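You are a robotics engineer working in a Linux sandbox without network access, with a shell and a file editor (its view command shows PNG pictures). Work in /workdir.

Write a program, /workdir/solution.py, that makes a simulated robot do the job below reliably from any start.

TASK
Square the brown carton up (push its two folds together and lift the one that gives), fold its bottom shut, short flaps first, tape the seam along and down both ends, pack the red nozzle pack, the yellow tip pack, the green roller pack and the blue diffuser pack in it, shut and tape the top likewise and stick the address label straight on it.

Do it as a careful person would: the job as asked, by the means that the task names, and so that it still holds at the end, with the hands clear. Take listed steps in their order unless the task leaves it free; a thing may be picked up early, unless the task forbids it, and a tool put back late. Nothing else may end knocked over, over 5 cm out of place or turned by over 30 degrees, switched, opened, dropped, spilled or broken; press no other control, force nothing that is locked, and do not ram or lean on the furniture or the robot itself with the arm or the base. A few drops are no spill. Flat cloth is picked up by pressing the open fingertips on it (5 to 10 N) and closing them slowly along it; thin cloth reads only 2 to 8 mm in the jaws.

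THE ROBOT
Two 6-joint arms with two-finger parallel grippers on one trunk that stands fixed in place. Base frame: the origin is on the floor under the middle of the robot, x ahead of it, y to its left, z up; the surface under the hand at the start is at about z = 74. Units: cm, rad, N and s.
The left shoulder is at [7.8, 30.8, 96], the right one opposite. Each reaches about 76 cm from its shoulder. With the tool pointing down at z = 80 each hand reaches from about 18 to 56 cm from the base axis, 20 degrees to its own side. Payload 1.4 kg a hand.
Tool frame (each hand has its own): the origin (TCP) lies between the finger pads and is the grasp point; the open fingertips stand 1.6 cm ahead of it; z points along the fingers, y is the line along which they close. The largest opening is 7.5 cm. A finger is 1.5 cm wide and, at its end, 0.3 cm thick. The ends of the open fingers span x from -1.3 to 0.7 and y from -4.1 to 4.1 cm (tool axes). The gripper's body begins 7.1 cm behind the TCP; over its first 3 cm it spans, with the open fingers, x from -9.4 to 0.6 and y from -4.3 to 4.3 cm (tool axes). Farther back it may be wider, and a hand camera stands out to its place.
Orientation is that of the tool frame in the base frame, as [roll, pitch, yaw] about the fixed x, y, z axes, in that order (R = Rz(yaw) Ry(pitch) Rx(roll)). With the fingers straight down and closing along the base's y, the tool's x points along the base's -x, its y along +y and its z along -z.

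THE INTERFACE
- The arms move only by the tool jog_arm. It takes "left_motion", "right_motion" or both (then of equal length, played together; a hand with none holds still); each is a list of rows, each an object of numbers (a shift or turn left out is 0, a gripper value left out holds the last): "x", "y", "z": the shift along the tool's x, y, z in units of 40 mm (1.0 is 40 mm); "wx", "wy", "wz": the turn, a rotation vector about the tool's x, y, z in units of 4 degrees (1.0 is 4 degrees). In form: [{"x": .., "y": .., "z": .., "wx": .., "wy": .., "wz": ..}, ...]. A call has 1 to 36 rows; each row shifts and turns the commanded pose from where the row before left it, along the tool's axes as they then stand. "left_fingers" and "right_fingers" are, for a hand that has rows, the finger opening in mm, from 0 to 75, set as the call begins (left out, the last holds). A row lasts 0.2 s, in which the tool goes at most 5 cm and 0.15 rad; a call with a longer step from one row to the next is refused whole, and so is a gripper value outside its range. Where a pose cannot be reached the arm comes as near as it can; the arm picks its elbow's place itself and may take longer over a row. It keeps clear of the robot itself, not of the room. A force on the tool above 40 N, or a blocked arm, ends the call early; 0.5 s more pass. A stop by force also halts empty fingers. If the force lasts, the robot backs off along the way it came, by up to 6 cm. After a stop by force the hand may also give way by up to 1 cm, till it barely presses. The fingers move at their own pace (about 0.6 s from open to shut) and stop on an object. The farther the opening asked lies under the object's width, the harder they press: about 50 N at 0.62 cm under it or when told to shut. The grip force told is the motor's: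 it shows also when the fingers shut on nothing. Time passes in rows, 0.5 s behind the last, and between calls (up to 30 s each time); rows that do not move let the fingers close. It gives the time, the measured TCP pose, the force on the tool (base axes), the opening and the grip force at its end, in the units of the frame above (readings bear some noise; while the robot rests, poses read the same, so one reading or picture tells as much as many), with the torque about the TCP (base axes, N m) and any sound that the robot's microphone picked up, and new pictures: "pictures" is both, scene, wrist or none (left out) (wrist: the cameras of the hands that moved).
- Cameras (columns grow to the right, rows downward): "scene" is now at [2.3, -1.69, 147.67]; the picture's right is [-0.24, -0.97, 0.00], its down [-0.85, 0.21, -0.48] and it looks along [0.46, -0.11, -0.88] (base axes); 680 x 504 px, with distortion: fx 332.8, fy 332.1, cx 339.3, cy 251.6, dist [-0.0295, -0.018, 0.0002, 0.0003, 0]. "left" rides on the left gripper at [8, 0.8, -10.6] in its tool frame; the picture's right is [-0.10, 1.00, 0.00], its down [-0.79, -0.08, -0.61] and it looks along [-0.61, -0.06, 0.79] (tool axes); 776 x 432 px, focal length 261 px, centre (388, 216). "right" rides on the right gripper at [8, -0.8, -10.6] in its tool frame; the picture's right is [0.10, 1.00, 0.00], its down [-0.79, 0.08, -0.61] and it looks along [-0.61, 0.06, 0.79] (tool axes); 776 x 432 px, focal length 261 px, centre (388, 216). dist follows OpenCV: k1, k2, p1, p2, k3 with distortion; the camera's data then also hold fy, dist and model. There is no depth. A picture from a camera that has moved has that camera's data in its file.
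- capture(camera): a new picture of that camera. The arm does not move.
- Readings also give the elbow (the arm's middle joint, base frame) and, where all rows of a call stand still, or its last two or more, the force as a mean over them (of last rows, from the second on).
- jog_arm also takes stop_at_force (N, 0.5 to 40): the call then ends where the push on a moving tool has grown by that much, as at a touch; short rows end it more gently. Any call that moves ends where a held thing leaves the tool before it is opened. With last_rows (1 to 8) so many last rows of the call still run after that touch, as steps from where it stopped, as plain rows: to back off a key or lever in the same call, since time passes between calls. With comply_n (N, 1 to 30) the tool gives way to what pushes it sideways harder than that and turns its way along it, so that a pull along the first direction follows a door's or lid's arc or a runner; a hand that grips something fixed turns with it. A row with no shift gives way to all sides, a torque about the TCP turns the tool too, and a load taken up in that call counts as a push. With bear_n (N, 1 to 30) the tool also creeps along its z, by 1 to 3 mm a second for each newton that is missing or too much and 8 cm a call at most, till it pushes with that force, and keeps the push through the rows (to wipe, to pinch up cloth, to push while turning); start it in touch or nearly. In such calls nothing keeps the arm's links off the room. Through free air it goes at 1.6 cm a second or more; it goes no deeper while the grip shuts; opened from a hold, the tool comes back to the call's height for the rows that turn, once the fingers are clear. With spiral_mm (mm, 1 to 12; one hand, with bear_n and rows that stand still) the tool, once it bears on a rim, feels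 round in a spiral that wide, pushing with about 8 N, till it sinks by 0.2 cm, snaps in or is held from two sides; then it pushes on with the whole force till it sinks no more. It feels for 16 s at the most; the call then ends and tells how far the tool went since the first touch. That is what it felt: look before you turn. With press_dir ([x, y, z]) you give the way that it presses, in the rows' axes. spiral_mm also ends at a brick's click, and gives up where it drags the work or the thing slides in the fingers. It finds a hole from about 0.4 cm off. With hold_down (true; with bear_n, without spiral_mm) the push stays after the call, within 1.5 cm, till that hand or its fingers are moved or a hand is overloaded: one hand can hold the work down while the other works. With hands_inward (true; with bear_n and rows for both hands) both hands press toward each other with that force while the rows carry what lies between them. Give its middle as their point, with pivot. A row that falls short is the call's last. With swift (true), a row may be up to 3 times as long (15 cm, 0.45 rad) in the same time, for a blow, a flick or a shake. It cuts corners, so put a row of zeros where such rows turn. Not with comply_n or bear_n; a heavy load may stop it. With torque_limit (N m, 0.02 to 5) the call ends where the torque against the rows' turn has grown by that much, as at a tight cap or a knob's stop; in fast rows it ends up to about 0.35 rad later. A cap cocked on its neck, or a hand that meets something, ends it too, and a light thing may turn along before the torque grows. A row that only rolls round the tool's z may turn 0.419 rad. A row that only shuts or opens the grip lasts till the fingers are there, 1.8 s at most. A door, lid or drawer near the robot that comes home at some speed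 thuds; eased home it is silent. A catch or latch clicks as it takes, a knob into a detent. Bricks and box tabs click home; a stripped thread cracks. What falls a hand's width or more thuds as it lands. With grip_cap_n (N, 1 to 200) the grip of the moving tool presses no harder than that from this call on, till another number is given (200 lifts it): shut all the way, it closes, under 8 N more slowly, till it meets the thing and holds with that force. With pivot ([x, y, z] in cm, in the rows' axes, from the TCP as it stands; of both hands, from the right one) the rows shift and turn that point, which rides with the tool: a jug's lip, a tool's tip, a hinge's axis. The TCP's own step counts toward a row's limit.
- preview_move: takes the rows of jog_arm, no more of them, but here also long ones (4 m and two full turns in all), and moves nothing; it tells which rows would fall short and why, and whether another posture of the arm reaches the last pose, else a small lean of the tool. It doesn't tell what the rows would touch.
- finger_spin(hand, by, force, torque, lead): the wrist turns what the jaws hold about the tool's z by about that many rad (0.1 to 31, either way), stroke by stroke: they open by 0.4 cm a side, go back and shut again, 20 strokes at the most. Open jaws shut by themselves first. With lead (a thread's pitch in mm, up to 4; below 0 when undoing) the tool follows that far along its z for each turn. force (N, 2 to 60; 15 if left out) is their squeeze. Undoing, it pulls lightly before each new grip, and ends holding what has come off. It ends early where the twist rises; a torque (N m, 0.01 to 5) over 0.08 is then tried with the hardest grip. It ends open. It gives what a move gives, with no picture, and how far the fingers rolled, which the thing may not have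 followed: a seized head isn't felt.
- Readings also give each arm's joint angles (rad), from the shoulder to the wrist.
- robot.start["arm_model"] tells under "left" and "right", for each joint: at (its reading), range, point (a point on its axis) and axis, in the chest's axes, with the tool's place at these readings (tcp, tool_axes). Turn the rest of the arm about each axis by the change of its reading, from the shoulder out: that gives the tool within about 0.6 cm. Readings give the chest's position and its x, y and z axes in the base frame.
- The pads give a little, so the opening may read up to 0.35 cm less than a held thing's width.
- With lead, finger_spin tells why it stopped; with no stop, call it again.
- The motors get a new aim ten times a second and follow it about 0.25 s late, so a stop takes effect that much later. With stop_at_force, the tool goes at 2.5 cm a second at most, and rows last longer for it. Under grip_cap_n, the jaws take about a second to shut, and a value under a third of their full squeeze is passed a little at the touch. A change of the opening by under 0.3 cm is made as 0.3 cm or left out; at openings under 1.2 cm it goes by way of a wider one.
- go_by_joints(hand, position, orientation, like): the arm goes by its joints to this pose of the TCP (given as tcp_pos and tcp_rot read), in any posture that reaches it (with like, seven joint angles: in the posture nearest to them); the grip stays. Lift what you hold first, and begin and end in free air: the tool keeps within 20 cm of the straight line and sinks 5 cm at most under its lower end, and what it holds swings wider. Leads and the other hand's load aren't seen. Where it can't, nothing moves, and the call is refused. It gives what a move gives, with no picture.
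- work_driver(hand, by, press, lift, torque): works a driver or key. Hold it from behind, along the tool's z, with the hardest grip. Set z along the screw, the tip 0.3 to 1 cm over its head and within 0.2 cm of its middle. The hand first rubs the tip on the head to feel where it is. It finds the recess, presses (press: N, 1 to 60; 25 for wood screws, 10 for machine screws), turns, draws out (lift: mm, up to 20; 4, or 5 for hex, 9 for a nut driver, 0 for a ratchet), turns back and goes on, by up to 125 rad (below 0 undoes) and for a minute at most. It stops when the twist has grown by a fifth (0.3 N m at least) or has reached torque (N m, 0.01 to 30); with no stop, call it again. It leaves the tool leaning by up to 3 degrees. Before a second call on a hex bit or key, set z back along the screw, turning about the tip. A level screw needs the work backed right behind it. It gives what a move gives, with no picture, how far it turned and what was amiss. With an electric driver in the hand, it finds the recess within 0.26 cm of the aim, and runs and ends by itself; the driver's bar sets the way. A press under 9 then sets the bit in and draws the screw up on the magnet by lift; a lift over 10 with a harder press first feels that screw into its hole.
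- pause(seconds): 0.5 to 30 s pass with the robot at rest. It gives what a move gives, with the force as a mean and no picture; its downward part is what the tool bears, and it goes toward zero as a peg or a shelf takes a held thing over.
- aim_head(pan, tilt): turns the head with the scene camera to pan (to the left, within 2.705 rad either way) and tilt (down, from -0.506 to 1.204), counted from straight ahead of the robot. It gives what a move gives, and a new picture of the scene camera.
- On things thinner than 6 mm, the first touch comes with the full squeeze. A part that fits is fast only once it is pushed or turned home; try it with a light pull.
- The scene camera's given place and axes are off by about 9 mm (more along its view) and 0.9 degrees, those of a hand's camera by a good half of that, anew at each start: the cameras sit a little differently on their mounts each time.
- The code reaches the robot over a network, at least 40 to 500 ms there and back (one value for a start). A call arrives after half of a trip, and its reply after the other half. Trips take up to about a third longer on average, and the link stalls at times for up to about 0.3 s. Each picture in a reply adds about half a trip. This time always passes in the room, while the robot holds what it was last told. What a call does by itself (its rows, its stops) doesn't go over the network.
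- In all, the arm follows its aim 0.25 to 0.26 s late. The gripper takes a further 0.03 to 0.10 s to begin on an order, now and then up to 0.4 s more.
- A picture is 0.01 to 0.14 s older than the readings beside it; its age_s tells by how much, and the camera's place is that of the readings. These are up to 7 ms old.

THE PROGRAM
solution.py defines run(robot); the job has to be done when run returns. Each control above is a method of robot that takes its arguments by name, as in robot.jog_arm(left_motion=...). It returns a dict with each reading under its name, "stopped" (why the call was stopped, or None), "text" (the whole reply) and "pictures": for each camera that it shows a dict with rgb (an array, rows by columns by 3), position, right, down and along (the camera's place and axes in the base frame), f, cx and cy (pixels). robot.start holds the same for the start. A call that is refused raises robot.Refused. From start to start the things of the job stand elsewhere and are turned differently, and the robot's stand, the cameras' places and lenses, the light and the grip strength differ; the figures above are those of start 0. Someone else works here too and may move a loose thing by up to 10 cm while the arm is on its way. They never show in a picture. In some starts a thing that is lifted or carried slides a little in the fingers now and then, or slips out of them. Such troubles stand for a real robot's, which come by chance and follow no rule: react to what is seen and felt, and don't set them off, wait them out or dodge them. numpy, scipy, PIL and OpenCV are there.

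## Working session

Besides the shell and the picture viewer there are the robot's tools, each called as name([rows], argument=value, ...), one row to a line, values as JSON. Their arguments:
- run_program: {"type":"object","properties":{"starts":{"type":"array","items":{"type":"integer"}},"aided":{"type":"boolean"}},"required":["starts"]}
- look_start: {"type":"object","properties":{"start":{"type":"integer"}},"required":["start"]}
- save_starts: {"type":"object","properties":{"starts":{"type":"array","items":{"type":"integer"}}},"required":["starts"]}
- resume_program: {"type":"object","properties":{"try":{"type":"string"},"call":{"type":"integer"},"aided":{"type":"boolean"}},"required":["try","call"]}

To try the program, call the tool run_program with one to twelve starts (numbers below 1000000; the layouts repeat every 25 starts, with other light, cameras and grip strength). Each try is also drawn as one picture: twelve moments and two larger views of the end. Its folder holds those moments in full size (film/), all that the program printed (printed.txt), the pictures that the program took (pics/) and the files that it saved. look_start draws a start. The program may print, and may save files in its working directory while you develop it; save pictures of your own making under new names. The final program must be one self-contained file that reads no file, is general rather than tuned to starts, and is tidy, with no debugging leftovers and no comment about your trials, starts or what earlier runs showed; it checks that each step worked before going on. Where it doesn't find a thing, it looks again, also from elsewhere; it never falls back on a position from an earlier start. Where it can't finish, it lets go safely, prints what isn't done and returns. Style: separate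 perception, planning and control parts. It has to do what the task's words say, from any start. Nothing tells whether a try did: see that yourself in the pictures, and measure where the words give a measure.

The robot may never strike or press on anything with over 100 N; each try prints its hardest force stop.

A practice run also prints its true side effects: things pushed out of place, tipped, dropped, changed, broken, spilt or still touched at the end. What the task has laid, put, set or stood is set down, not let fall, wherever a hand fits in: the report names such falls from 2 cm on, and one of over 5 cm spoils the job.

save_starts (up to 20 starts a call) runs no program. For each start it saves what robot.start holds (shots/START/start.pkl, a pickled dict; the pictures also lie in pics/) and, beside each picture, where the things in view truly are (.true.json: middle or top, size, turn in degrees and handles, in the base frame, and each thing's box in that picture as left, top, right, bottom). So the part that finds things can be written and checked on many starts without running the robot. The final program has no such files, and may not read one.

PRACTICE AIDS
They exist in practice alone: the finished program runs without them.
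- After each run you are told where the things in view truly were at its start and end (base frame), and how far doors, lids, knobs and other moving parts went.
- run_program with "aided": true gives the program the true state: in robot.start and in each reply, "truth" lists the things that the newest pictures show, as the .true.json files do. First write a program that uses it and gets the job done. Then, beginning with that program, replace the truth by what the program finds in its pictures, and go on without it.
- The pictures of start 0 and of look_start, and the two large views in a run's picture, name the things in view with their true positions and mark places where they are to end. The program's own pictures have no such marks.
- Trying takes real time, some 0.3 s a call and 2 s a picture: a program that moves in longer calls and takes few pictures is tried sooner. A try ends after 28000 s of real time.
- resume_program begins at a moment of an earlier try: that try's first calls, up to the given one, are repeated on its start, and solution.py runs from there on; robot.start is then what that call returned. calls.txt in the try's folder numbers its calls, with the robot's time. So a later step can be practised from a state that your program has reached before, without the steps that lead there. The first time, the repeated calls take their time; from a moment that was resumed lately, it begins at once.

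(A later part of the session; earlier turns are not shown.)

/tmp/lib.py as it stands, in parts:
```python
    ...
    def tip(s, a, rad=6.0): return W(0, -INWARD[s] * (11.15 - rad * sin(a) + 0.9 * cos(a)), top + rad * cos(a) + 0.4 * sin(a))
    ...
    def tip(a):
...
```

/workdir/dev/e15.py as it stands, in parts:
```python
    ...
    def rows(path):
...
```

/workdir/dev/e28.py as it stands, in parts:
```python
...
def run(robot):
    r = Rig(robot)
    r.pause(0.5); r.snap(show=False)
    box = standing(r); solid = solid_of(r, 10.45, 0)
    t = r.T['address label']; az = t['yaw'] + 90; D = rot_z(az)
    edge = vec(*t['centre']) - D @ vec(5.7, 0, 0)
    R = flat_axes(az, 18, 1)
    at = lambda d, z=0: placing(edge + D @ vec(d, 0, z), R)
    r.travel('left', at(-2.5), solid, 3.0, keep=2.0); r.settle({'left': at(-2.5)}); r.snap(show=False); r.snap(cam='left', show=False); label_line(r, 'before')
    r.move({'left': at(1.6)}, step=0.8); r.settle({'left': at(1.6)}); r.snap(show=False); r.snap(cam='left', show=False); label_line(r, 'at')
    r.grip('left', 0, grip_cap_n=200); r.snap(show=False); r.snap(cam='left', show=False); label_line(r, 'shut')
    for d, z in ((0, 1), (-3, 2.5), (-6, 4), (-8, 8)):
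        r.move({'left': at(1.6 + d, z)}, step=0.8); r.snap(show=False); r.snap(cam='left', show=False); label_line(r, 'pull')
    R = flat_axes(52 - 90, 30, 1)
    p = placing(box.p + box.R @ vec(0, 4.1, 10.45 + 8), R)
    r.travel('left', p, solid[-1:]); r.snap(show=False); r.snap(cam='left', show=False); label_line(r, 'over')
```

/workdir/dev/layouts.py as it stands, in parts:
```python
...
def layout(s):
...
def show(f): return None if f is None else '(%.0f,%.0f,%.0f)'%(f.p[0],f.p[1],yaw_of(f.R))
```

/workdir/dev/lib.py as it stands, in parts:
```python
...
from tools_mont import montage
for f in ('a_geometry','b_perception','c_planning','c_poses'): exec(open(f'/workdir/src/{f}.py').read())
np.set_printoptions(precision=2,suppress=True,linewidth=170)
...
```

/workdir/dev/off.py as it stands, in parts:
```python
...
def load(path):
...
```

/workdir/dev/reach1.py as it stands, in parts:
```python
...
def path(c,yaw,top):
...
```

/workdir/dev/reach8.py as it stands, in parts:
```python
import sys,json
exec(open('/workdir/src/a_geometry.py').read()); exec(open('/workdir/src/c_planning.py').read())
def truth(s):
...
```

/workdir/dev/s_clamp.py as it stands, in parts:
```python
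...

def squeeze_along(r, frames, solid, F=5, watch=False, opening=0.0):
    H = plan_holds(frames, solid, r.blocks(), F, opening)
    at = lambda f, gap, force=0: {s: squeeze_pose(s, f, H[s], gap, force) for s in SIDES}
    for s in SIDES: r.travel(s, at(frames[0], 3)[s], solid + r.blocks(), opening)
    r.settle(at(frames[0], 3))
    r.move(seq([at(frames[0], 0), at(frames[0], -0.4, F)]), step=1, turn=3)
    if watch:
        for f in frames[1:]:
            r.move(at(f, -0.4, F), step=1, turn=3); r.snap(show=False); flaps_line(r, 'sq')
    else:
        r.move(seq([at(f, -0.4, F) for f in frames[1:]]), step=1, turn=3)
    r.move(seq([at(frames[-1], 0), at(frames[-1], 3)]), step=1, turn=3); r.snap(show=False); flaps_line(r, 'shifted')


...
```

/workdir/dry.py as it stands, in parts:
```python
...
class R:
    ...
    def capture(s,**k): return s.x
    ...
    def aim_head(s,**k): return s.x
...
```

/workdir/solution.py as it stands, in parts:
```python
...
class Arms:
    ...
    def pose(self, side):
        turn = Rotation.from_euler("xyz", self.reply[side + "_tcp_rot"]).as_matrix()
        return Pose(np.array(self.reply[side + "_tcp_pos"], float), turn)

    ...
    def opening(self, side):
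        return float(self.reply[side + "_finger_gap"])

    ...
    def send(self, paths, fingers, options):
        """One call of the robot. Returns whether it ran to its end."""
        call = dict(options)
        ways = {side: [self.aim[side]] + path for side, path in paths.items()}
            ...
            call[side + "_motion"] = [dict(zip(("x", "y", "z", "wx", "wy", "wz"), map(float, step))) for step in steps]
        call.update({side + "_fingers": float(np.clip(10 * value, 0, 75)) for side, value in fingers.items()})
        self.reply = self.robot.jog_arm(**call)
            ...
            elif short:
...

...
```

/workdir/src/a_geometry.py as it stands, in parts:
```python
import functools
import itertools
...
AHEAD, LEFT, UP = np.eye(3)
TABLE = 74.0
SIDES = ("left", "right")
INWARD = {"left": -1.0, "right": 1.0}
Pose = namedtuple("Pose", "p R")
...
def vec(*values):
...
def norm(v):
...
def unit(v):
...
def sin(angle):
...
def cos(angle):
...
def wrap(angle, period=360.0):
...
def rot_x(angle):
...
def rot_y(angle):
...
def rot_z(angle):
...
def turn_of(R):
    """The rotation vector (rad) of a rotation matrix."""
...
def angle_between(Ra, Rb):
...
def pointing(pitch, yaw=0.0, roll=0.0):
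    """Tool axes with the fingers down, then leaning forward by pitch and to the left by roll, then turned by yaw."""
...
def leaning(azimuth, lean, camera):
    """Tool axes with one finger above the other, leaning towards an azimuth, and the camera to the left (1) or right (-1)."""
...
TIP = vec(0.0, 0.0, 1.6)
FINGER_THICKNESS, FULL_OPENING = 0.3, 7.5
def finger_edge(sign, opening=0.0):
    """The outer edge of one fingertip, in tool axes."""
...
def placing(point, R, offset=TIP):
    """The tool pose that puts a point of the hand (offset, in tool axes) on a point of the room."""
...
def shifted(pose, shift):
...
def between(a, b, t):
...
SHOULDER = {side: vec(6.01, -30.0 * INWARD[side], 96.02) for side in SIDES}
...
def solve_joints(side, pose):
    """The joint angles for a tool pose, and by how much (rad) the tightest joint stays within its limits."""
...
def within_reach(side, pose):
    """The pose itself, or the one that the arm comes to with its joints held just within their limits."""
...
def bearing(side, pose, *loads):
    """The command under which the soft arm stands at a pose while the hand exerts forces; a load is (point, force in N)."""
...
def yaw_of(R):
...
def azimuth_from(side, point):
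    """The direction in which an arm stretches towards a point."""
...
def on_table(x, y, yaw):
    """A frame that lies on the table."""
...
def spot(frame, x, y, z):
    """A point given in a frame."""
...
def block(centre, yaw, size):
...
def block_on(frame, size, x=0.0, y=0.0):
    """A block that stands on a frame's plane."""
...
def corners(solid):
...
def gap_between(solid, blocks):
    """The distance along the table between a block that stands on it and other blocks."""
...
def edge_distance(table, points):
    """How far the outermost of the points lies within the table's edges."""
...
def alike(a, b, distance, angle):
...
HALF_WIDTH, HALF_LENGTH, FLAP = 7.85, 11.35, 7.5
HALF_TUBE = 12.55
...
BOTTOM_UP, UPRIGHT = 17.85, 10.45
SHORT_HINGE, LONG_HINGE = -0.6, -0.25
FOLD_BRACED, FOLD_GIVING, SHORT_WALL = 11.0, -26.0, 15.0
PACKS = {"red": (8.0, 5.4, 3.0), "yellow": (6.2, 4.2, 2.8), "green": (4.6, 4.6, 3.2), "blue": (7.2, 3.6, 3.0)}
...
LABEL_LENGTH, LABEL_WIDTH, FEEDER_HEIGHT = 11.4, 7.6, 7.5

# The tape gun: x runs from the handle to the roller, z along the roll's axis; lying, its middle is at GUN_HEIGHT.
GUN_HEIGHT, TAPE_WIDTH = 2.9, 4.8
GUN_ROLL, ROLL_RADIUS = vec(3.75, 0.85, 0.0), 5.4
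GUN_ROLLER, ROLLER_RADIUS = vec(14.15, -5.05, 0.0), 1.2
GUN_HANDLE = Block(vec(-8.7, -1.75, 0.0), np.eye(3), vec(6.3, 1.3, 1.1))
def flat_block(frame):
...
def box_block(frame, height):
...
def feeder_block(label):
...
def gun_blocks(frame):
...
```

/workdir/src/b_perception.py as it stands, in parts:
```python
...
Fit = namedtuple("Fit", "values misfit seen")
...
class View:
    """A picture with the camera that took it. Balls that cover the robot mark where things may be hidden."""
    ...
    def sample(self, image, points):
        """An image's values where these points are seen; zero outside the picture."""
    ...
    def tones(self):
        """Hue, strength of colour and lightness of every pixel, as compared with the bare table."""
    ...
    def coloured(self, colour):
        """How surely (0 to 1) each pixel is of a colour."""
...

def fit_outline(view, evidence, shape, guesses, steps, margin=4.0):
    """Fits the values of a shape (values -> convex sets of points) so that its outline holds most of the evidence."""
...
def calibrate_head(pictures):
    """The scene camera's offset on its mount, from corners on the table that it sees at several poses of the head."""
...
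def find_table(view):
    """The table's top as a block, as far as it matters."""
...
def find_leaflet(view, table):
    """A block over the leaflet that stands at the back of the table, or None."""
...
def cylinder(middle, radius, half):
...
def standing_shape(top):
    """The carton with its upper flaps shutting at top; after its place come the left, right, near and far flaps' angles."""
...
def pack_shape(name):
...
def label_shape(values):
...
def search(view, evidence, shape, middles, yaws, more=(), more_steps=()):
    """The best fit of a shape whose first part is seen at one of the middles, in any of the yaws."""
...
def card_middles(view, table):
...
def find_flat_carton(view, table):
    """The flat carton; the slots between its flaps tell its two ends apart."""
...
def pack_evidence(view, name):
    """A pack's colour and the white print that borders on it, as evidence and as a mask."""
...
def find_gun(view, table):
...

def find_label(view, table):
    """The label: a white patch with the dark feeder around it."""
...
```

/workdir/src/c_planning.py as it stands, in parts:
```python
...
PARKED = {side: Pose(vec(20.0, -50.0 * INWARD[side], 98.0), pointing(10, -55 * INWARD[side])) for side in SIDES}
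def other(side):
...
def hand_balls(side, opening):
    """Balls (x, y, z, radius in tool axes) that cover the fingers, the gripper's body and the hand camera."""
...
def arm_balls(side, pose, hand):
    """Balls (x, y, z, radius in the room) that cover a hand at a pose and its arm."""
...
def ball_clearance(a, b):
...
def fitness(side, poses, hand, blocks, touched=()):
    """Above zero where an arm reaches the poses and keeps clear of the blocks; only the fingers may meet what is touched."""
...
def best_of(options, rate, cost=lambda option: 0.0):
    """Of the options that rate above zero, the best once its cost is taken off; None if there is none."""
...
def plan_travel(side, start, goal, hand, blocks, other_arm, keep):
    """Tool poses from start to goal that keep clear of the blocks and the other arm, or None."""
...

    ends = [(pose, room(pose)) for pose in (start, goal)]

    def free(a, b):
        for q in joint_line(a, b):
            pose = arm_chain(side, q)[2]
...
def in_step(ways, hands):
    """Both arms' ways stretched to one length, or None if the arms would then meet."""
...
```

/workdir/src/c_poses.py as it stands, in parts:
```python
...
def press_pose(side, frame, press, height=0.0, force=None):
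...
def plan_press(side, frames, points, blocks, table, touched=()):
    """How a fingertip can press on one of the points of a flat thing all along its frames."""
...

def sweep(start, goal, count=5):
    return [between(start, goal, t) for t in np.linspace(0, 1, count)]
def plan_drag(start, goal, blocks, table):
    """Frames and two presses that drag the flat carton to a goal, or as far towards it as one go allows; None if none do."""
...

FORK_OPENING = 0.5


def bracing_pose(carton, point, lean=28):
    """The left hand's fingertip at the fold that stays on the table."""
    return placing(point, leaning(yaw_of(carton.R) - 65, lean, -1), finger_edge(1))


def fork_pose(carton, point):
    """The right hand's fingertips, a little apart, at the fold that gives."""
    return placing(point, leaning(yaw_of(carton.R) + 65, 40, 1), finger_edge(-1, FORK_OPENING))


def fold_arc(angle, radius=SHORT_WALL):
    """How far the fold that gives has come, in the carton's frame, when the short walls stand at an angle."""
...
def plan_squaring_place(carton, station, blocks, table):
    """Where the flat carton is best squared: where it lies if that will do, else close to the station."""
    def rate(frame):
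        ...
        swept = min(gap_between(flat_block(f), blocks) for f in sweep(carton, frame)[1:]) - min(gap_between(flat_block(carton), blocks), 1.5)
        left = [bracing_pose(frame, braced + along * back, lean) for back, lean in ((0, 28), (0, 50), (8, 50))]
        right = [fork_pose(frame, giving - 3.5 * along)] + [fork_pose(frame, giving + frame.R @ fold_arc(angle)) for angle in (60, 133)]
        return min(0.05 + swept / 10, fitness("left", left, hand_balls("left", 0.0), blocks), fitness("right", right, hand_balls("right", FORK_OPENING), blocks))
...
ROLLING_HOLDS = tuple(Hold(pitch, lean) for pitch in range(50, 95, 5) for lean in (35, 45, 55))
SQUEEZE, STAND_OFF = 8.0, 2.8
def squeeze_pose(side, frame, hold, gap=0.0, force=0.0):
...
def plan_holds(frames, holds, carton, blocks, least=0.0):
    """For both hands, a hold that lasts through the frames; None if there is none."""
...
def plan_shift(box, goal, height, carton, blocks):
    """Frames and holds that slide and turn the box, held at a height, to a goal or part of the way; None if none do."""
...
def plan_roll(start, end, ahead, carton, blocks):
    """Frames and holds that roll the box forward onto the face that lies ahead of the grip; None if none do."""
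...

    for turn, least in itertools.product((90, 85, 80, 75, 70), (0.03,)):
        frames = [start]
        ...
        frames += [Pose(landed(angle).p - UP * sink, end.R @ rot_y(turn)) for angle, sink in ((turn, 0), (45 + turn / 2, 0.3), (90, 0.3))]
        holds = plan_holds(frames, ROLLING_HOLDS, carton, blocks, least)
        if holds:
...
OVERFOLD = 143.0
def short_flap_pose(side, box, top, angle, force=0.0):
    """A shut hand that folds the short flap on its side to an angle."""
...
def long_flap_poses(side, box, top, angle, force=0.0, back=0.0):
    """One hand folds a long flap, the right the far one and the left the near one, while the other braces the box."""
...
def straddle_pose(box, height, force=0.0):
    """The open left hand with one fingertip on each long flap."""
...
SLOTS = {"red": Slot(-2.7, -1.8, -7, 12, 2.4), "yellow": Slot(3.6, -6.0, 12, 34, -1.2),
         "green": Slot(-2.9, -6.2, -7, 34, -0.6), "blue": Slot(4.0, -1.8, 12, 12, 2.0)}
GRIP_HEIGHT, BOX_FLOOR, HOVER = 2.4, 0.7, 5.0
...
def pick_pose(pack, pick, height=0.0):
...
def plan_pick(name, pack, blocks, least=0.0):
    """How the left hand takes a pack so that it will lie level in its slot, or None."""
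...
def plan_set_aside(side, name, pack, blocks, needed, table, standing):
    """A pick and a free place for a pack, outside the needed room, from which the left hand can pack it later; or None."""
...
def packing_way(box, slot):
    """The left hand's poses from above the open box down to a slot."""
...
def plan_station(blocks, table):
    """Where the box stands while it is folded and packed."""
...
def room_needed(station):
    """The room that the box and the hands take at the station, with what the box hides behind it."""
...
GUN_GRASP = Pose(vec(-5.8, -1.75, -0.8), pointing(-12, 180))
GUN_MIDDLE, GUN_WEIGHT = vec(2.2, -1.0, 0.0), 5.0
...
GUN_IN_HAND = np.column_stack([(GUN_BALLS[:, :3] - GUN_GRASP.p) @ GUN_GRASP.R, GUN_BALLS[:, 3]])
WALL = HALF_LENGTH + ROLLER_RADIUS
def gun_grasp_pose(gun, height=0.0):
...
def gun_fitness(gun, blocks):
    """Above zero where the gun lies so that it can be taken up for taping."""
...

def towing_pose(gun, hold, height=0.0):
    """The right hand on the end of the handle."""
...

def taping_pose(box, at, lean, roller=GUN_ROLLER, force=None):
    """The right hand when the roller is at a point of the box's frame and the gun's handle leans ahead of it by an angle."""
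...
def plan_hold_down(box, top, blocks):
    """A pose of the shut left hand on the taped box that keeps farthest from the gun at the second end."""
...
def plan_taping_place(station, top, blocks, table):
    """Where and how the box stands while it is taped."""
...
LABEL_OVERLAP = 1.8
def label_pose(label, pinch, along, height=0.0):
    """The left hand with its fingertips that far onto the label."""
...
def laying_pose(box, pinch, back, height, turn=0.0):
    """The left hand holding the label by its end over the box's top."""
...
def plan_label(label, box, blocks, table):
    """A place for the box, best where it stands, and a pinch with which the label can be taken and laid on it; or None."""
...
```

```bash
cd /workdir; python3 - <<'E'
p='src/c_poses.py'; s=open(p).read()
a=s.index('def towing_pose'); b=s.index('def taping_pose')
s=s[:a]+'''# How the end of the handle is held to tow the gun over the table; as the jaws shut, they turn the gun by skew.
Tow = namedtuple("Tow", "pitch lean skew")
TOW_POINT = vec(-12.8, -1.75, 0.0)


def towing_pose(gun, tow, height=0.0):
    return placing(spot(gun, *TOW_POINT) + UP * (1.8 + height), gun.R @ pointing(tow.pitch, 0, tow.lean))


def turned_about(frame, point, angle):
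    """A frame turned about one of its points."""
    return Pose(spot(Pose(spot(frame, *point), frame.R @ rot_z(angle)), *-point), frame.R @ rot_z(angle))


def gun_sweep(start, goal):
    """The gun's frames on a way along which its roll runs straight."""
    ends = [Pose(spot(frame, *GUN_ROLL), frame.R) for frame in (start, goal)]
    return [Pose(spot(frame, *-GUN_ROLL), frame.R) for frame in sweep(*ends)]


def plan_tow(gun, places, suits, cost, blocks, table):
    """The frames and the hold by which the gun is towed to the cheapest of the places that suits; None if none does."""
    def reached(frame, tow):
        return fitness("right", [towing_pose(frame, tow, height) for height in (0.0, HOVER)], hand_balls("right", 5.5), blocks)

    tows = [Tow(*values) for values in itertools.product((10, 20, 30, 40, 48), (0, -6, -12), (0, -10, -20, -28))]
    starts = {tow: turned_about(gun, TOW_POINT, tow.skew) for tow in tows}
    margins = {tow: reached(starts[tow], tow) for tow in tows}
    room = min(2.0, *(gap_between(part, blocks) for part in gun_blocks(gun)))

    def tow_to(place):
        return best_of([tow for tow in tows if margins[tow] > 0], lambda tow: min(margins[tow], reached(place, tow)),
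                       lambda tow: 0.004 * abs(tow.lean) + 0.003 * abs(tow.skew) + 0.0005 * abs(tow.pitch - 25))

    def rate(place):
        margin = suits(place)
        tow = tow_to(place) if margin > 0 else None
        if tow is None:
            return -1.0
        parts = [part for frame in gun_sweep(starts[tow], place)[1:] for part in gun_blocks(frame)]
        return min(margin, margins[tow] + 0.05, reached(place, tow) + 0.05, edge_distance(table, corners(parts[-2])) / 20,
                   0.1 + (min(gap_between(part, blocks) for part in parts) - room) / 10)

    place = best_of(places, rate, cost)
    return place and (gun_sweep(starts[tow_to(place)], place), tow_to(place))


def plan_tow_ready(gun, blocks, table):
    """A short tow to where the gun can be taken up."""
    places = [shifted(turned_about(gun, GUN_ROLL, turn), vec(x, y, 0)) for x in range(-24, 13, 3) for y in range(-18, 19, 3)
              for turn in range(-21, 90, 7)]
    return plan_tow(gun, places, lambda place: gun_fitness(place, blocks) - 0.07,
                    lambda place: 0.004 * norm(spot(place, *GUN_ROLL) - spot(gun, *GUN_ROLL)) + 0.0012 * angle_between(place.R, gun.R), blocks, table)


def plan_tow_home(gun, home, blocks, table):
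    """A tow back to where the gun was found, as closely as the arm can."""
    places = [shifted(turned_about(home, vec(0, 0, 0), turn), vec(x, y, 0)) for x in (0, -1, -2) for y in (0, 1, 2) for turn in range(0, -21, -4)]
    return plan_tow(gun, places, lambda place: 0.1, lambda place: 0.02 * norm(place.p - home.p) + 0.003 * angle_between(place.R, home.R), blocks, table)


'''+s[b:]
s=s.replace('''    for turn, least in itertools.product((90, 85, 80, 75, 70), (0.03,)):''','''    for turn in (90, 85, 80, 75, 70):''').replace("plan_holds(frames, ROLLING_HOLDS, carton, blocks, least)","plan_holds(frames, ROLLING_HOLDS, carton, blocks, 0.03)")
s=s.replace('''def bracing_pose(carton, point, lean=28):
    """The left hand's fingertip at the fold that stays on the table."""
    return placing(point, leaning(yaw_of(carton.R) - 65, lean, -1), finger_edge(1))


def fork_pose(carton, point):
    """The right hand's fingertips, a little apart, at the fold that gives."""
    return placing(point, leaning(yaw_of(carton.R) + 65, 40, 1), finger_edge(-1, FORK_OPENING))
''','''def bracing_pose(carton, point, angle=0.0, force=np.zeros(3)):
    """The left fingertip at the fold that stays down; it leans and then backs away as the short walls pass an angle."""
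    point = point + carton.R @ LEFT * max(0.0, 9.2 * math.tan(math.radians(max(angle - 90, 0))) - 5.0)
    pose = placing(point, leaning(yaw_of(carton.R) - 65, np.interp(angle, (30, 105), (28, 58)), -1), BRACING_TIP)
    return bearing("left", pose, (point, force))


def fork_pose(carton, point, force=np.zeros(3)):
    """The right fingertips, a little apart, at the fold that gives."""
    return bearing("right", placing(point, leaning(yaw_of(carton.R) + 65, 40, 1), FORK_TIP), (point, force))
''').replace("FORK_OPENING = 0.5\n","FORK_OPENING = 0.5\nBRACING_TIP, FORK_TIP = finger_edge(1), finger_edge(-1, FORK_OPENING)\n")
s=s.replace("left = [bracing_pose(frame, braced + along * back, lean) for back, lean in ((0, 28), (0, 50), (8, 50))]","left = [bracing_pose(frame, braced + 0.5 * UP, angle) for angle in (0, 105, OVERBEND)]")
s=s.replace("for angle in (60, 133)]","for angle in (60, OVERBEND)]").replace("FORK_OPENING = 0.5\n","FORK_OPENING, OVERBEND = 0.5, 133.0\n")
s=s.replace('''def sweep(start, goal, count=5):''','''def plan_pull(name, pack, blocks, table):
    """A hand, frames and a press that pull a far pack towards that hand's shoulder; None if there are none."""
    for side in sorted(SIDES, key=lambda side: norm(pack.p - SHOULDER[side])):
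        for swing, length in itertools.product((0, 25, -25, 50, -50), (9.0, 6.0)):
            way = rot_z(azimuth_from(side, pack.p) + swing) @ -AHEAD
            frames = sweep(pack, shifted(pack, way * length), 4)
            if min(gap_between(block_on(frame, PACKS[name]), blocks) for frame in frames[1:]) > 1.0:
                press = plan_press(side, frames, [tuple(pack.R.T @ way * -0.4 + UP * PACKS[name][2])], blocks, table)
                if press:
                    return frames, {side: press}
    return None


def sweep(start, goal, count=5):''')
open(p,'w').write(s)

p='src/c_planning.py'; s=open(p).read()
s=s.replace('''    ends = [(pose, room(pose)) for pose in (start, goal)]
''','''    ends = [(pose, room(pose)) for pose in (start, goal)]
    if ball_clearance(arm_balls(side, goal, hand), other_arm) < 0:
        return None
''')
open(p,'w').write(s)

p='src/b_perception.py'; s=open(p).read()
s+='''

# A state of the carton: its shape, the expected further values of that shape, and the block that it takes at a frame.
Form = namedtuple("Form", "shape more solid")
FLAT = Form(flat_shape, (), flat_block)
LYING = Form(lying_shape, (), lambda frame: block_on(frame, (BOTTOM_UP, 2 * HALF_LENGTH, 2 * HALF_WIDTH)))


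def tube_form(lean):
    over = -SHORT_WALL * cos(lean)
    return Form(tube_shape, (lean,), lambda frame: block_on(frame, (2 * HALF_TUBE, 2 * HALF_LENGTH + abs(over), 0.7 + SHORT_WALL * sin(lean)), y=over / 2))


def standing_form(top, short=0.0, near=0.0, far=0.0):
    return Form(standing_shape(top), (short, short, near, far), lambda frame: box_block(frame, top + FLAP * cos(min(short, near, far))))


def trusted(fit):
    return fit.misfit < 0.14 and fit.seen > 0.45


def find_carton(view, table, form, near):
    """The carton in a form, where it is expected or else anywhere."""
    card = cv2.morphologyEx((view.coloured("card") > 0.5).astype(np.uint8), cv2.MORPH_CLOSE, np.ones((3, 3)))
    holes = np.zeros(card.shape, np.uint8)
    cv2.drawContours(holes, cv2.findContours(card, cv2.RETR_EXTERNAL, cv2.CHAIN_APPROX_SIMPLE)[0], -1, 1, -1)
    evidence = np.maximum(view.evidence("card"), 2.0 * cv2.erode(holes, np.ones((3, 3))) - 1).astype(np.float32)
    steps, yaw = (10.0,) * len(form.more), yaw_of(near.R)
    fit = fit_outline(view, evidence, form.shape, [(*near.p[:2], yaw, *form.more)], (1.0, 1.0, 4.0, *steps))
    if trusted(fit):
        return fit
    if form is FLAT:
        return find_flat_carton(view, table)
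    return search(view, evidence, form.shape, card_middles(view, table), yaw + np.arange(-80, 90, 10), form.more, steps)


def find_pack_below(view, name, near):
    """A pack as a hand's camera sees it, between the dark fingers."""
    evidence, _ = pack_evidence(view, name)
    evidence = np.where(view.tones[2] < -1.0, np.maximum(evidence, 0), evidence)
    guesses = [(near.p[0] + x, near.p[1] + y, yaw_of(near.R)) for x in (-1.5, 0, 1.5) for y in (-1.5, 0, 1.5)]
    return fit_outline(view, evidence, pack_shape(name), guesses, (0.7, 0.7, 5.0), 2.0)


def find_roller(view, gun):
    """The gun in the hand, near a pose; the first two values tell how far its roller is off along x and y."""
    strip = np.vstack([cylinder(GUN_ROLLER, ROLLER_RADIUS, TAPE_WIDTH / 2), [(7.5, -2.2, z) for z in (-2.4, 2.4)]])
    parts = strip, cylinder(GUN_ROLL, ROLL_RADIUS, TAPE_WIDTH / 2), corners(GUN_HANDLE)

    def shape(values):
        turned = rot_x(values[2]) @ rot_y(values[3]) @ gun.R
        return [spot(gun, *GUN_ROLLER) + vec(*values[:2], 0) + (part - GUN_ROLLER) @ turned.T for part in parts]

    guesses = [(x, y, 0, 0) for x in (-2, 0, 2) for y in (-2, 0, 2)]
    return fit_outline(view, view.evidence("gun"), shape, guesses, (0.8, 0.8, 3.0, 3.0), 1.5)


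def taped_share(view, box, top):
    """How much of the seam shows tape on both of its sides, and how far (cm) the tape runs down the end that faces the robot."""
    _, strength, _ = view.tones

    def stronger(points, beside):
        return view.sample(strength, np.array(points)) > 1.3 * np.median(view.sample(strength, np.array(beside)))

    along = np.arange(-10.5, 10.6, 0.5)
    seam = stronger([[spot(box, x, y, top) for y in along] for x in (-0.8, 0.8)], [[spot(box, x, y, top) for y in along] for x in (-6, 6)])
    down = np.arange(0.5, 7.1, 0.5)
    end = stronger([[spot(box, 0, HALF_LENGTH, top - z) for z in down]], [[spot(box, x, HALF_LENGTH, top - z) for z in down] for x in (-5.5, 5.5)])
    return seam.all(axis=0).mean(), 0.5 * end.sum()


def find_stuck_label(view, box):
    """The label on the box's top; the values are its place and yaw."""
    def shape(values):
        return [label_shape(values)[0] + UP * (UPRIGHT - FEEDER_HEIGHT)]

    white = cv2.morphologyEx(view.coloured("white"), cv2.MORPH_CLOSE, np.ones((5, 5)))
    guesses = [(*spot(box, x, y, 0)[:2], yaw_of(box.R) - 90 + turn) for x in (-2, 0, 2) for y in (-3, 0, 3) for turn in (-20, 0, 20)]
    return fit_outline(view, (2 * white - 1).astype(np.float32), shape, guesses, (0.7, 0.7, 4.0), 2.0)


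class Bench:
    """Where the things were last seen."""

    def __init__(self):
        self.table = self.label = self.gun = self.carton = None
        self.form, self.leaflet, self.packs = FLAT, [], {}

    def solid(self):
        return self.form.solid(self.carton)

    def fixtures(self):
        return [*self.leaflet, feeder_block(self.label)]

    def blocks(self, *without):
        """The blocks that all things take, but for those named."""
        if self.carton is None:
            return [block((60.0, 0.0, TABLE + 5.0), 0.0, (80.0, 180.0, 10.0))]
        things = {"carton": [self.solid()], "gun": gun_blocks(self.gun) if self.gun else [],
                  **{name: [block_on(frame, PACKS[name])] for name, frame in self.packs.items()}}
        return self.fixtures() + [part for name, parts in things.items() if name not in without for part in parts]
'''
open(p,'w').write(s)
E
cat > src/d_control.py <<'E'


# =====================================================================================================================
# Control: moving the soft arms and the head, and the steps of the job.
# =====================================================================================================================

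class Trouble(Exception):
    """A step did not work."""


def expect(condition, trouble):
    """Passes on what holds, and raises Trouble for what does not."""
    if not condition:
        raise Trouble(trouble)
    return condition


def together(steps):
    """A list of goals for some hands, as a list for each hand."""
    return {side: [step[side] for step in steps] for side in steps[0]}


class Arms:
    """Keeps the commanded pose of both hands and turns tool poses into the robot's rows."""

    def __init__(self, robot):
        self.robot = robot
        self.reply = robot.start
        self.aim = {side: self.pose(side) for side in SIDES}
        self.load = {side: np.zeros((0, 4)) for side in SIDES}
        self.heard = ""

    def pose(self, side):
        turn = Rotation.from_euler("xyz", self.reply[side + "_tcp_rot"]).as_matrix()
        return Pose(np.array(self.reply[side + "_tcp_pos"], float), turn)

    def point(self, side, offset=TIP):
        return spot(self.pose(side), *offset)

    def opening(self, side):
        return float(self.reply[side + "_finger_gap"])

    def hand(self, side):
        return np.vstack([hand_balls(side, round(self.opening(side), 1)), self.load[side]])

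    def lagging(self, side, goal):
        """The command for a goal close by, given how far the hand lags behind its command here."""
        now, aim = self.pose(side), self.aim[side]
        return Pose(goal.p + aim.p - now.p, aim.R @ now.R.T @ goal.R)

    def send(self, paths, fingers, options):
        """One call of the robot. Returns whether the hands were sent all the way."""
        call = dict(options)
        ways = {side: [self.aim[side]] + path for side, path in paths.items()}
        for side, way in ways.items():
            steps = [np.r_[a.R.T @ (b.p - a.p), np.degrees(turn_of(a.R.T @ b.R))] / 4.0 for a, b in zip(way, way[1:])]
            call[side + "_motion"] = [dict(zip(("x", "y", "z", "wx", "wy", "wz"), map(float, step))) for step in steps]
        call.update({side + "_fingers": float(np.clip(10 * value, 0, 75)) for side, value in fingers.items()})
        try:
            self.reply = self.robot.jog_arm(**call)
        except self.robot.Refused as refusal:
            raise Trouble(f"a move was refused: {refusal}") from refusal
        self.heard += str(self.reply.get("heard") or "")
        short = re.search(r"out of reach.*?row (\d+).*?short by ([\d.]+) cm and ([\d.]+) rad", self.reply["text"])
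        for side, way in ways.items():
            if self.reply["stopped"]:
                self.aim[side] = self.pose(side)
            elif short:
                a, b = way[int(short[1]) - 1], way[int(short[1])]
                missing = (float(short[2]) + 20 * float(short[3])) / (norm(b.p - a.p) + 20 * norm(turn_of(a.R.T @ b.R)) + 1e-6)
                self.aim[side] = between(b, a, min(missing, 1.0))
            else:
                self.aim[side] = way[-1]
        expect(not self.reply["stopped"], f"a move was stopped: {self.reply['stopped']}")
        return not short

    def move(self, goals, step=1.0, turn=3.5, fingers=None, wait=0, **options):
        """Moves hands in step along straight lines through their goals, at most step cm and turn degrees a row."""
        goals = {side: goal if isinstance(goal, list) else [goal] for side, goal in goals.items()}
        at = {side: self.aim[side] for side in goals}
        paths = {side: [] for side in goals}
        for k in range(max(map(len, goals.values()))):
            to = {side: within_reach(side, goal[min(k, len(goal) - 1)]) for side, goal in goals.items()}
            count = 1 + int(max(max(norm(to[s].p - at[s].p) / step, angle_between(at[s].R, to[s].R) / turn) for s in to))
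            for side in to:
                paths[side] += [between(at[side], to[side], (i + 1) / count) for i in range(count)]
            at = to
        paths = {side: path + path[-1:] * wait for side, path in paths.items()}
        return all(self.send({side: path[first:first + 36] for side, path in paths.items()}, fingers or {}, options)
                   for first in range(0, max(map(len, paths.values())), 36))

    def grip(self, side, opening, force=200.0):
        self.move({side: self.aim[side]}, fingers={side: opening}, wait=3, grip_cap_n=force)

    def let_go(self, side, opening):
        self.load[side] = np.zeros((0, 4))
        self.grip(side, opening)

    def settle(self, goals, fingers=None, tolerance=0.3):
        """Takes out what the hands lag behind their goals, and sets the fingers meanwhile."""
        for _ in range(3):
            again = {}
            for side, goal in goals.items():
                now, aim = self.pose(side), self.aim[side]
                if norm(goal.p - now.p) > tolerance or side in (fingers or {}):
                    again[side] = Pose(aim.p + np.clip(goal.p - now.p, -1.5, 1.5), between(now, goal, 0.7).R @ now.R.T @ aim.R)
            if again:
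                self.move(again, fingers=fingers, wait=1 if fingers else 0)
            fingers = None

    def travel(self, goals, blocks, keep=2.5, shut=True):
        """Brings hands to their goals by ways that keep clear of the blocks and of each other; empty hands shut."""
        goals = {side: goal for side, goal in goals.items() if not alike(goal, self.aim[side], 0.05, 0.2)}
        hands = {side: self.hand(side) for side in SIDES}
        ways = {}
        for order in itertools.permutations(goals):
            at, ways = dict(self.aim), {}
            for side in order:
                beside = arm_balls(other(side), at[other(side)], hands[other(side)])
                ways[side], at[side] = plan_travel(side, at[side], goals[side], hands[side], blocks, beside, keep), goals[side]
            if all(ways.values()):
                break
        expect(all(ways.values()), "there is no free way for a hand")
        both = len(ways) == 2 and in_step(ways, hands)
        for part in [both] if both else [{side: way} for side, way in ways.items()]:
            fingers = {side: 0.0 for side in part if shut and not len(self.load[side]) and self.opening(side) > 0.2}
            expect(self.move(part, step=4.8, turn=8.2, fingers=fingers), "a hand fell short on its way")

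    def pause(self, seconds):
        self.reply = self.robot.pause(seconds=seconds)


class Eyes:
    """Takes pictures and finds the things in them."""

    HEAD_POSES = ((0.0, 1.0), (-0.45, 0.95), (0.35, 1.0))

    def __init__(self, robot, arms):
        self.robot, self.arms = robot, arms
        self.mount, self.head = np.zeros(6), None

    def picture(self, head):
        if head == self.head:
            return self.robot.capture(camera="scene")["pictures"]["scene"]
        self.head = head
        return self.robot.aim_head(pan=head[0], tilt=head[1])["pictures"]["scene"]

    def calibrate(self):
        heads = ((-0.75, 1.1), (0.0, 1.2), (0.75, 1.1), (0.0, 0.65), self.HEAD_POSES[0])
        self.mount = calibrate_head([self.picture(head) for head in heads][::-1])

    def scene(self, head=HEAD_POSES[0]):
        hiding = [arm_balls(side, self.arms.pose(side), hand_balls(side, round(self.arms.opening(side), 1))) for side in SIDES]
        return View(self.picture(head), self.mount, np.vstack(hiding))

    def hand(self, side):
        return View(self.robot.capture(camera=side)["pictures"][side])

    def find(self, finders):
        """The fits of those things that are found, each by its finder; for what is missed the head looks again, turned."""
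        found = {}
        for head in self.HEAD_POSES:
            view = self.scene(head)
            fits = {name: finder(view) for name, finder in finders.items() if name not in found}
            found.update({name: fit.values for name, fit in fits.items() if trusted(fit)})
            if len(found) == len(finders):
                break
        return found
E
cat > src/e_job.py <<'E'


class Roller:
    """Leads the roller of the gun in the right hand round the box; places are in the box's frame."""

    def __init__(self, arms, box):
        self.arms, self.box = arms, box
        self.roller, self.drift = GUN_ROLLER.copy(), np.zeros(3)

    def gun(self):
        p, R = self.arms.pose("right")
        R = R @ GUN_GRASP.R.T
        return Pose(p + R @ (self.roller - GUN_ROLLER - GUN_GRASP.p), R)

    def place(self):
        return self.box.R.T @ (spot(self.gun(), *GUN_ROLLER) - self.box.p)

    def correct(self, offset):
        """Takes note that the roller truly lies that far from where it was thought to be."""
        self.roller = self.roller + self.gun().R.T @ self.box.R @ offset

    def go(self, along, height, lean, force=(0.0, 0.0), learn=(0.6, 0.0, 0.0)):
        goal = vec(0.0, along, height)
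        self.arms.move({"right": taping_pose(self.box, goal + self.drift, lean, self.roller, force)}, step=0.7, turn=4.0)
        self.drift = np.clip(self.drift + vec(*learn) * (goal - self.place()), -3.0, 3.0)


class Job:
    """The steps of the job. Each starts from what is seen, checks its outcome and may be tried again."""

    def __init__(self, robot):
        self.arms = Arms(robot)
        self.eyes = Eyes(robot, self.arms)
        self.bench = Bench()
        self.station = self.gun_home = self.gun_rest = self.held = None

    # --- Looking, and getting over trouble ---

    def park(self, *sides):
        self.arms.travel({side: PARKED[side] for side in sides or SIDES}, self.bench.blocks())

    def look_round(self):
        self.park()
        self.eyes.calibrate()
        bench, view = self.bench, self.eyes.scene()
        bench.table = find_table(view)
        bench.leaflet = [solid for solid in [find_leaflet(view, bench.table)] if solid]
        self.see_things(PACKS)
        found = self.eyes.find({"carton": lambda view: find_flat_carton(view, bench.table)})
        bench.carton = on_table(*expect(found, "the flat carton is not found")["carton"])
        self.gun_home = bench.gun

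    def see_things(self, packs):
        """Finds the gun, the label and some packs; the hands are parked."""
        bench = self.bench
        found = self.eyes.find({"tape gun": lambda view: find_gun(view, bench.table), "label": lambda view: find_label(view, bench.table)})
        for name in ("tape gun", "label"):
            expect(name in found or bench.carton, f"the {name} is not found")
        bench.gun = on_table(*found["tape gun"]) if "tape gun" in found else bench.gun
        bench.label = on_table(*found["label"]) if "label" in found else bench.label
        taken = gun_blocks(bench.gun) + ([bench.solid()] if bench.carton and bench.form is not FLAT else [])
        found = self.eyes.find({name: functools.partial(find_pack, name=name, table=bench.table, taken=taken) for name in packs}) if packs else {}
        bench.packs.update({name: on_table(*values) for name, values in found.items()})
        for name in packs:
            expect(name in bench.packs, f"the {name} pack is not found")
        return found

    def see_carton(self, form=None, near=None):
        """Finds the carton in a form. Returns the further values of that form."""
        bench = self.bench
        bench.form, bench.carton = form or bench.form, near or bench.carton
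        found = self.eyes.find({"carton": lambda view: find_carton(view, bench.table, bench.form, bench.carton)})
        values = expect(found, "the carton is not seen as it should be")["carton"]
        bench.carton = on_table(*values[:3])
        return values[3:]

    def approach(self, goals, fingers=None):
        """Brings the hands up to the carton, and makes sure that it has stayed where it was."""
        before = self.bench.carton
        self.arms.travel(goals, self.bench.blocks(), keep=2.0)
        self.arms.settle(goals, fingers)
        self.see_carton()
        expect(alike(before, self.bench.carton, 1.5, 6.0), "the carton has moved")
        self.bench.carton = before

    def free_hands(self):
        """Takes the pressure off, sets down what is held and parks the hands."""
        arms = self.arms
        arms.move({side: arms.pose(side) for side in SIDES})
        if self.gun_rest and arms.opening("right") > 1.5:
            self.park("left")
            self.put_gun()
        if self.held and arms.opening(self.held[0]) > 2.5:
            self.put_pack(self.held[-1])
        self.gun_rest = self.held = None
        arms.load = {side: np.zeros((0, 4)) for side in SIDES}
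        self.park()

    def attempt(self, step, *arguments, tries=4):
        """Runs a step; after trouble the hands come away and everything is looked at afresh for another try."""
        for left in range(tries, 0, -1):
            try:
                return step(*arguments)
            except Trouble:
                if left == 1:
                    raise
            self.free_hands()
            self.see_things(list(self.bench.packs))
            self.see_carton()

    # --- Loose things on the table ---

    def drag(self, frames, presses, force):
        """Drags a flat thing along its frames; the fingertips are over it."""
        arms = self.arms

        def hands(frame, heights, push=None, before=None):
            poses = {}
            for side, press in presses.items():
                way = spot(frame, *press.point) - spot(before or frame, *press.point)
                poses[side] = press_pose(side, frame, press, heights[side], push and push * (0.35 * way / (norm(way) + 0.3) - UP))
            return poses

        arms.move(hands(frames[0], dict.fromkeys(presses, 0.0), force))
        felt = {side: arms.point(side, finger_edge(-press.camera))[2] - TABLE - press.point[2] for side, press in presses.items()}
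        arms.move(together([hands(frame, felt, force, before) for before, frame in zip(frames[:1] + frames, frames)]), step=1.3)
        arms.move({side: [arms.pose(side), shifted(arms.pose(side), UP * 4.0)] for side in presses}, step=1.5)

    def see_pack_below(self, side, name):
        pack = self.bench.packs[name]
        fit = find_pack_below(self.eyes.hand(side), name, pack)
        seen = on_table(*fit.values)
        expect(fit.misfit < 0.3 and alike(seen, pack, 2.5, 20.0), f"the {name} pack has moved")
        return seen

    def take_pack(self, side, name, pick):
        arms, bench = self.arms, self.bench
        pack, (length, width, _) = bench.packs[name], PACKS[name]
        over = pick_pose(pack, pick, HOVER)
        arms.travel({other(side): PARKED[other(side)], side: over}, bench.blocks())
        arms.settle({side: over}, {side: FULL_OPENING})
        seen = self.see_pack_below(side, name)
        arms.move({side: [arms.lagging(side, pick_pose(seen, pick, height)) for height in (HOVER - 0.5, 0.0)]}, step=1.2)
        expect(arms.pose(side).p[2] < TABLE + GRIP_HEIGHT + 1.0, f"a finger has landed on the {name} pack")
        arms.grip(side, 0.0, 20.0)
        if abs(arms.opening(side) - width) > 0.6:
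            arms.let_go(side, FULL_OPENING)
            arms.move({side: over}, step=1.5)
            raise Trouble(f"the {name} pack is not in the jaws")
        body = [spot(pack, end * (length - width) / 2, 0, width / 2) for end in (-1, 1)]
        arms.load[side] = np.array([np.r_[over.R.T @ (point - pick_pose(pack, pick).p), width / 2] for point in body])
        self.held = side, name, pick, pack
        arms.move({side: shifted(arms.aim[side], UP * HOVER)}, step=1.5)

    def put_pack(self, place):
        arms, bench = self.arms, self.bench
        side, name, pick, _ = self.held
        over = pick_pose(place, pick, HOVER)
        arms.travel({side: over}, bench.blocks(name), keep=1.5)
        arms.move({side: [arms.lagging(side, pick_pose(place, pick, height)) for height in (1.0, -0.5)]})
        bench.packs[name], self.held = place, None
        arms.let_go(side, min(PACKS[name][1] + 2.0, FULL_OPENING))
        arms.move({side: shifted(arms.aim[side], UP * (HOVER + 0.5))}, step=1.8)

    def clear_away(self, needed):
        """Moves the packs out of the room that is needed, to where the left hand can take them later."""
        bench = self.bench
        standing = [box_block(self.station, BOTTOM_UP)]

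        def in_the_way(name):
            pack = bench.packs[name]
            return (gap_between(block_on(pack, PACKS[name]), needed) < -1.0
                    or not plan_pick(name, pack, bench.blocks(name, "carton", *waiting(name)) + standing))

        def waiting(name):
            return list(PACKS)[:list(PACKS).index(name)]

        for _ in range(12):
            names = sorted(filter(in_the_way, bench.packs), key=lambda name: norm(bench.packs[name].p - SHOULDER["left"]))
            if not names:
                return
            moves = ((side, name, plan_set_aside(side, name, bench.packs[name], bench.blocks(name), room, bench.table, standing if room else []))
                     for side, room in (("left", needed), ("right", needed), ("right", [])) for name in names)
            move = next((move for move in moves if move[2]), None)
            if move:
                side, name, (pick, place) = move
                self.take_pack(side, name, pick)
                self.put_pack(place)
                continue
            pulls = ((name, plan_pull(name, bench.packs[name], bench.blocks(name), bench.table)) for name in names[::-1])
            name, (frames, presses) = expect(next((pull for pull in pulls if pull[1]), None), "a pack can be neither taken nor pulled")
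            self.pull_pack(name, frames, presses)
        raise Trouble("the packs do not get out of the way")

    def pull_pack(self, name, frames, presses):
        (side, press), = presses.items()
        over = press_pose(side, frames[0], press, 3.0)
        self.arms.travel({other(side): PARKED[other(side)], side: over}, self.bench.blocks(), keep=2.0)
        self.arms.settle({side: over})
        offset = self.see_pack_below(side, name).p - frames[0].p
        self.drag([shifted(frame, offset) for frame in frames], presses, 4.0)
        self.bench.packs[name] = frames[-1]
        self.park()
        self.see_things([name])

    # --- Squaring the carton up ---

    def square_up(self):
        bench = self.bench
        self.station = expect(plan_station(bench.fixtures(), bench.table), "there is no room to work in")
        for _ in range(6):
            if bench.form is not FLAT:
                break
            things = bench.blocks("carton", *PACKS)
            place = expect(plan_squaring_place(bench.carton, self.station, things, bench.table), "there is no room to square the carton")
            self.clear_away(room_needed(self.station) + [flat_block(frame) for frame in sweep(bench.carton, place)]
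                            + [block_on(place, (14.0, 16.0, 10.0), y=FOLD_BRACED + 7.0)])
            if place is bench.carton:
                self.open_out()
            else:
                frames, presses = expect(plan_drag(bench.carton, place, bench.blocks("carton"), bench.table), "the carton cannot be dragged")
                self.approach({side: press_pose(side, frames[0], press, 3.5) for side, press in presses.items()})
                self.drag(frames, presses, 7.0)
                self.see_carton(near=frames[-1])
        expect(bench.form is not FLAT, "the carton stays flat")
        if self.see_tube() < 80.0:
            self.bend_again()
            expect(self.see_tube() > 77.0, "the carton does not stay square")

    def see_tube(self):
        """Finds the carton anywhere between flat and square. Returns the angle of its short walls."""
        lean, = self.see_carton()
        self.bench.form = tube_form(lean) if lean > 15.0 else FLAT
        return lean

    def open_out(self):
        """Pushes the two folds of the flat carton together and lifts the one that gives."""
        arms, carton = self.arms, self.bench.carton
        along = carton.R @ LEFT

        def hands(gap, left_height, right_height):
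            return {"left": bracing_pose(carton, spot(carton, -0.5, FOLD_BRACED + gap[0], left_height)),
                    "right": fork_pose(carton, spot(carton, -0.5, FOLD_GIVING - gap[1], right_height))}

        def tips():
            return arms.point("left", BRACING_TIP), arms.point("right", FORK_TIP)

        self.approach(hands((2.3, 3.0), 2.5, 2.5), {"right": FORK_OPENING})
        arms.move(hands((2.3, 3.0), -1.3, -1.3), step=0.5)
        left_floor, right_floor = (tip[2] - TABLE for tip in tips())
        arms.move(together([hands((2.3, 3.0), left_floor + 0.4, right_floor + 0.3), hands((-0.2, -0.7), left_floor + 0.2, right_floor + 0.1)]), step=0.7)
        braced, giving = (vec(*tip[:2], TABLE + floor) for tip, floor in zip(tips(), (left_floor, right_floor)))
        for steps in (((4, 0.0), (7, 1.5), (10, 3.0)), ((13, 4.0), (15, 5.5), (15, 7.0)), ((19, 7.0),)):
            arms.move(together([{"left": bracing_pose(carton, braced, 0, -along * 0.7 * force - UP * 7.0),
                                 "right": fork_pose(carton, giving + UP * lift, along * force - UP * (force * lift / 37 if lift else 2.0))}
                                for force, lift in steps]), step=0.6, turn=2.0)
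            closer = (braced - giving - tips()[0] + tips()[1]) @ along
            if closer > 1.6:
                break
        self.bench.form = tube_form(40.0)
        expect(closer > 1.6 and tips()[1][2] > giving[2] + 2.5, "the fold does not give")
        self.bend_over(carton, braced, giving, 40)

    def bend_again(self):
        arms, carton, (lean,) = self.arms, self.bench.carton, self.bench.form.more
        braced, giving = spot(carton, -0.5, FOLD_BRACED + 0.3, 0.3), spot(carton, -0.5, FOLD_GIVING - 0.3, 0.0)
        self.approach({"left": bracing_pose(carton, braced + carton.R @ vec(0, 2.5, 1.5), lean),
                       "right": fork_pose(carton, giving + carton.R @ (fold_arc(lean) - LEFT * 3.5))}, {"right": FORK_OPENING})
        arms.move({"left": bracing_pose(carton, braced, lean), "right": fork_pose(carton, giving + carton.R @ fold_arc(lean))})
        self.bend_over(carton, braced, giving, int(lean))

    def bend_over(self, carton, braced, giving, start):
        """Leads the fold that gives well past square and holds it there, so that the card springs back to square."""
        def hands(angle, radius=SHORT_WALL, effort=1.0):
            point = giving + carton.R @ fold_arc(angle, radius)
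            push = unit(braced - point) * np.interp(angle, (40, 60, 100, 120), (7, 3.5, 2, 0.5)) - UP * np.interp(angle, (100, 120), (0, 2))
            brace = (carton.R @ -LEFT * np.interp(angle, (40, 60), (5, 2)) - UP * 6.0) * (angle < 118)
            return {"left": bracing_pose(carton, braced + UP * 0.4 * (angle >= 118), angle, brace), "right": fork_pose(carton, point, push * effort)}

        self.arms.move(together([hands(angle) for angle in [*range(start, 114, 10), 117, 122, 128, OVERBEND]]), step=1.2, turn=3.0)
        self.bench.form = tube_form(88.0)
        self.arms.pause(20.0)
        back = [hands(angle, radius, 0.0)["right"] for angle, radius in ((120, 15), (105, 15), (95, 15.3), (85, 15.5), (75, 16), (65, 18.5))]
        self.arms.move({"right": back}, step=1.4)

    # --- Moving the box between the fingertips ---

    def squeeze_along(self, frames, holds):
        def hands(frame, gap, force=0.0):
            return {side: squeeze_pose(side, frame, holds[side], gap, force) for side in SIDES}

        self.approach(hands(frames[0], STAND_OFF))
        self.arms.move(together([hands(frames[0], 0.0)] + [hands(frame, -0.4, SQUEEZE) for frame in frames]), step=1.1, turn=3.3)
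        self.arms.move(together([hands(frames[-1], 0.0), hands(frames[-1], STAND_OFF)]), step=1.2)

    def shift_box(self, goal, distance=2.0, angle=6.0):
        bench = self.bench
        for _ in range(4):
            if alike(bench.carton, goal, distance, angle):
                return
            beyond = Pose(goal.p, between(bench.carton, goal, 1.06).R)
            height = min(2 * bench.solid().half[2] / 2 + 1.0, 12.0)
            frames, holds = expect(plan_shift(bench.carton, beyond, height, bench.solid(), bench.blocks("carton")), "the box cannot be shifted")
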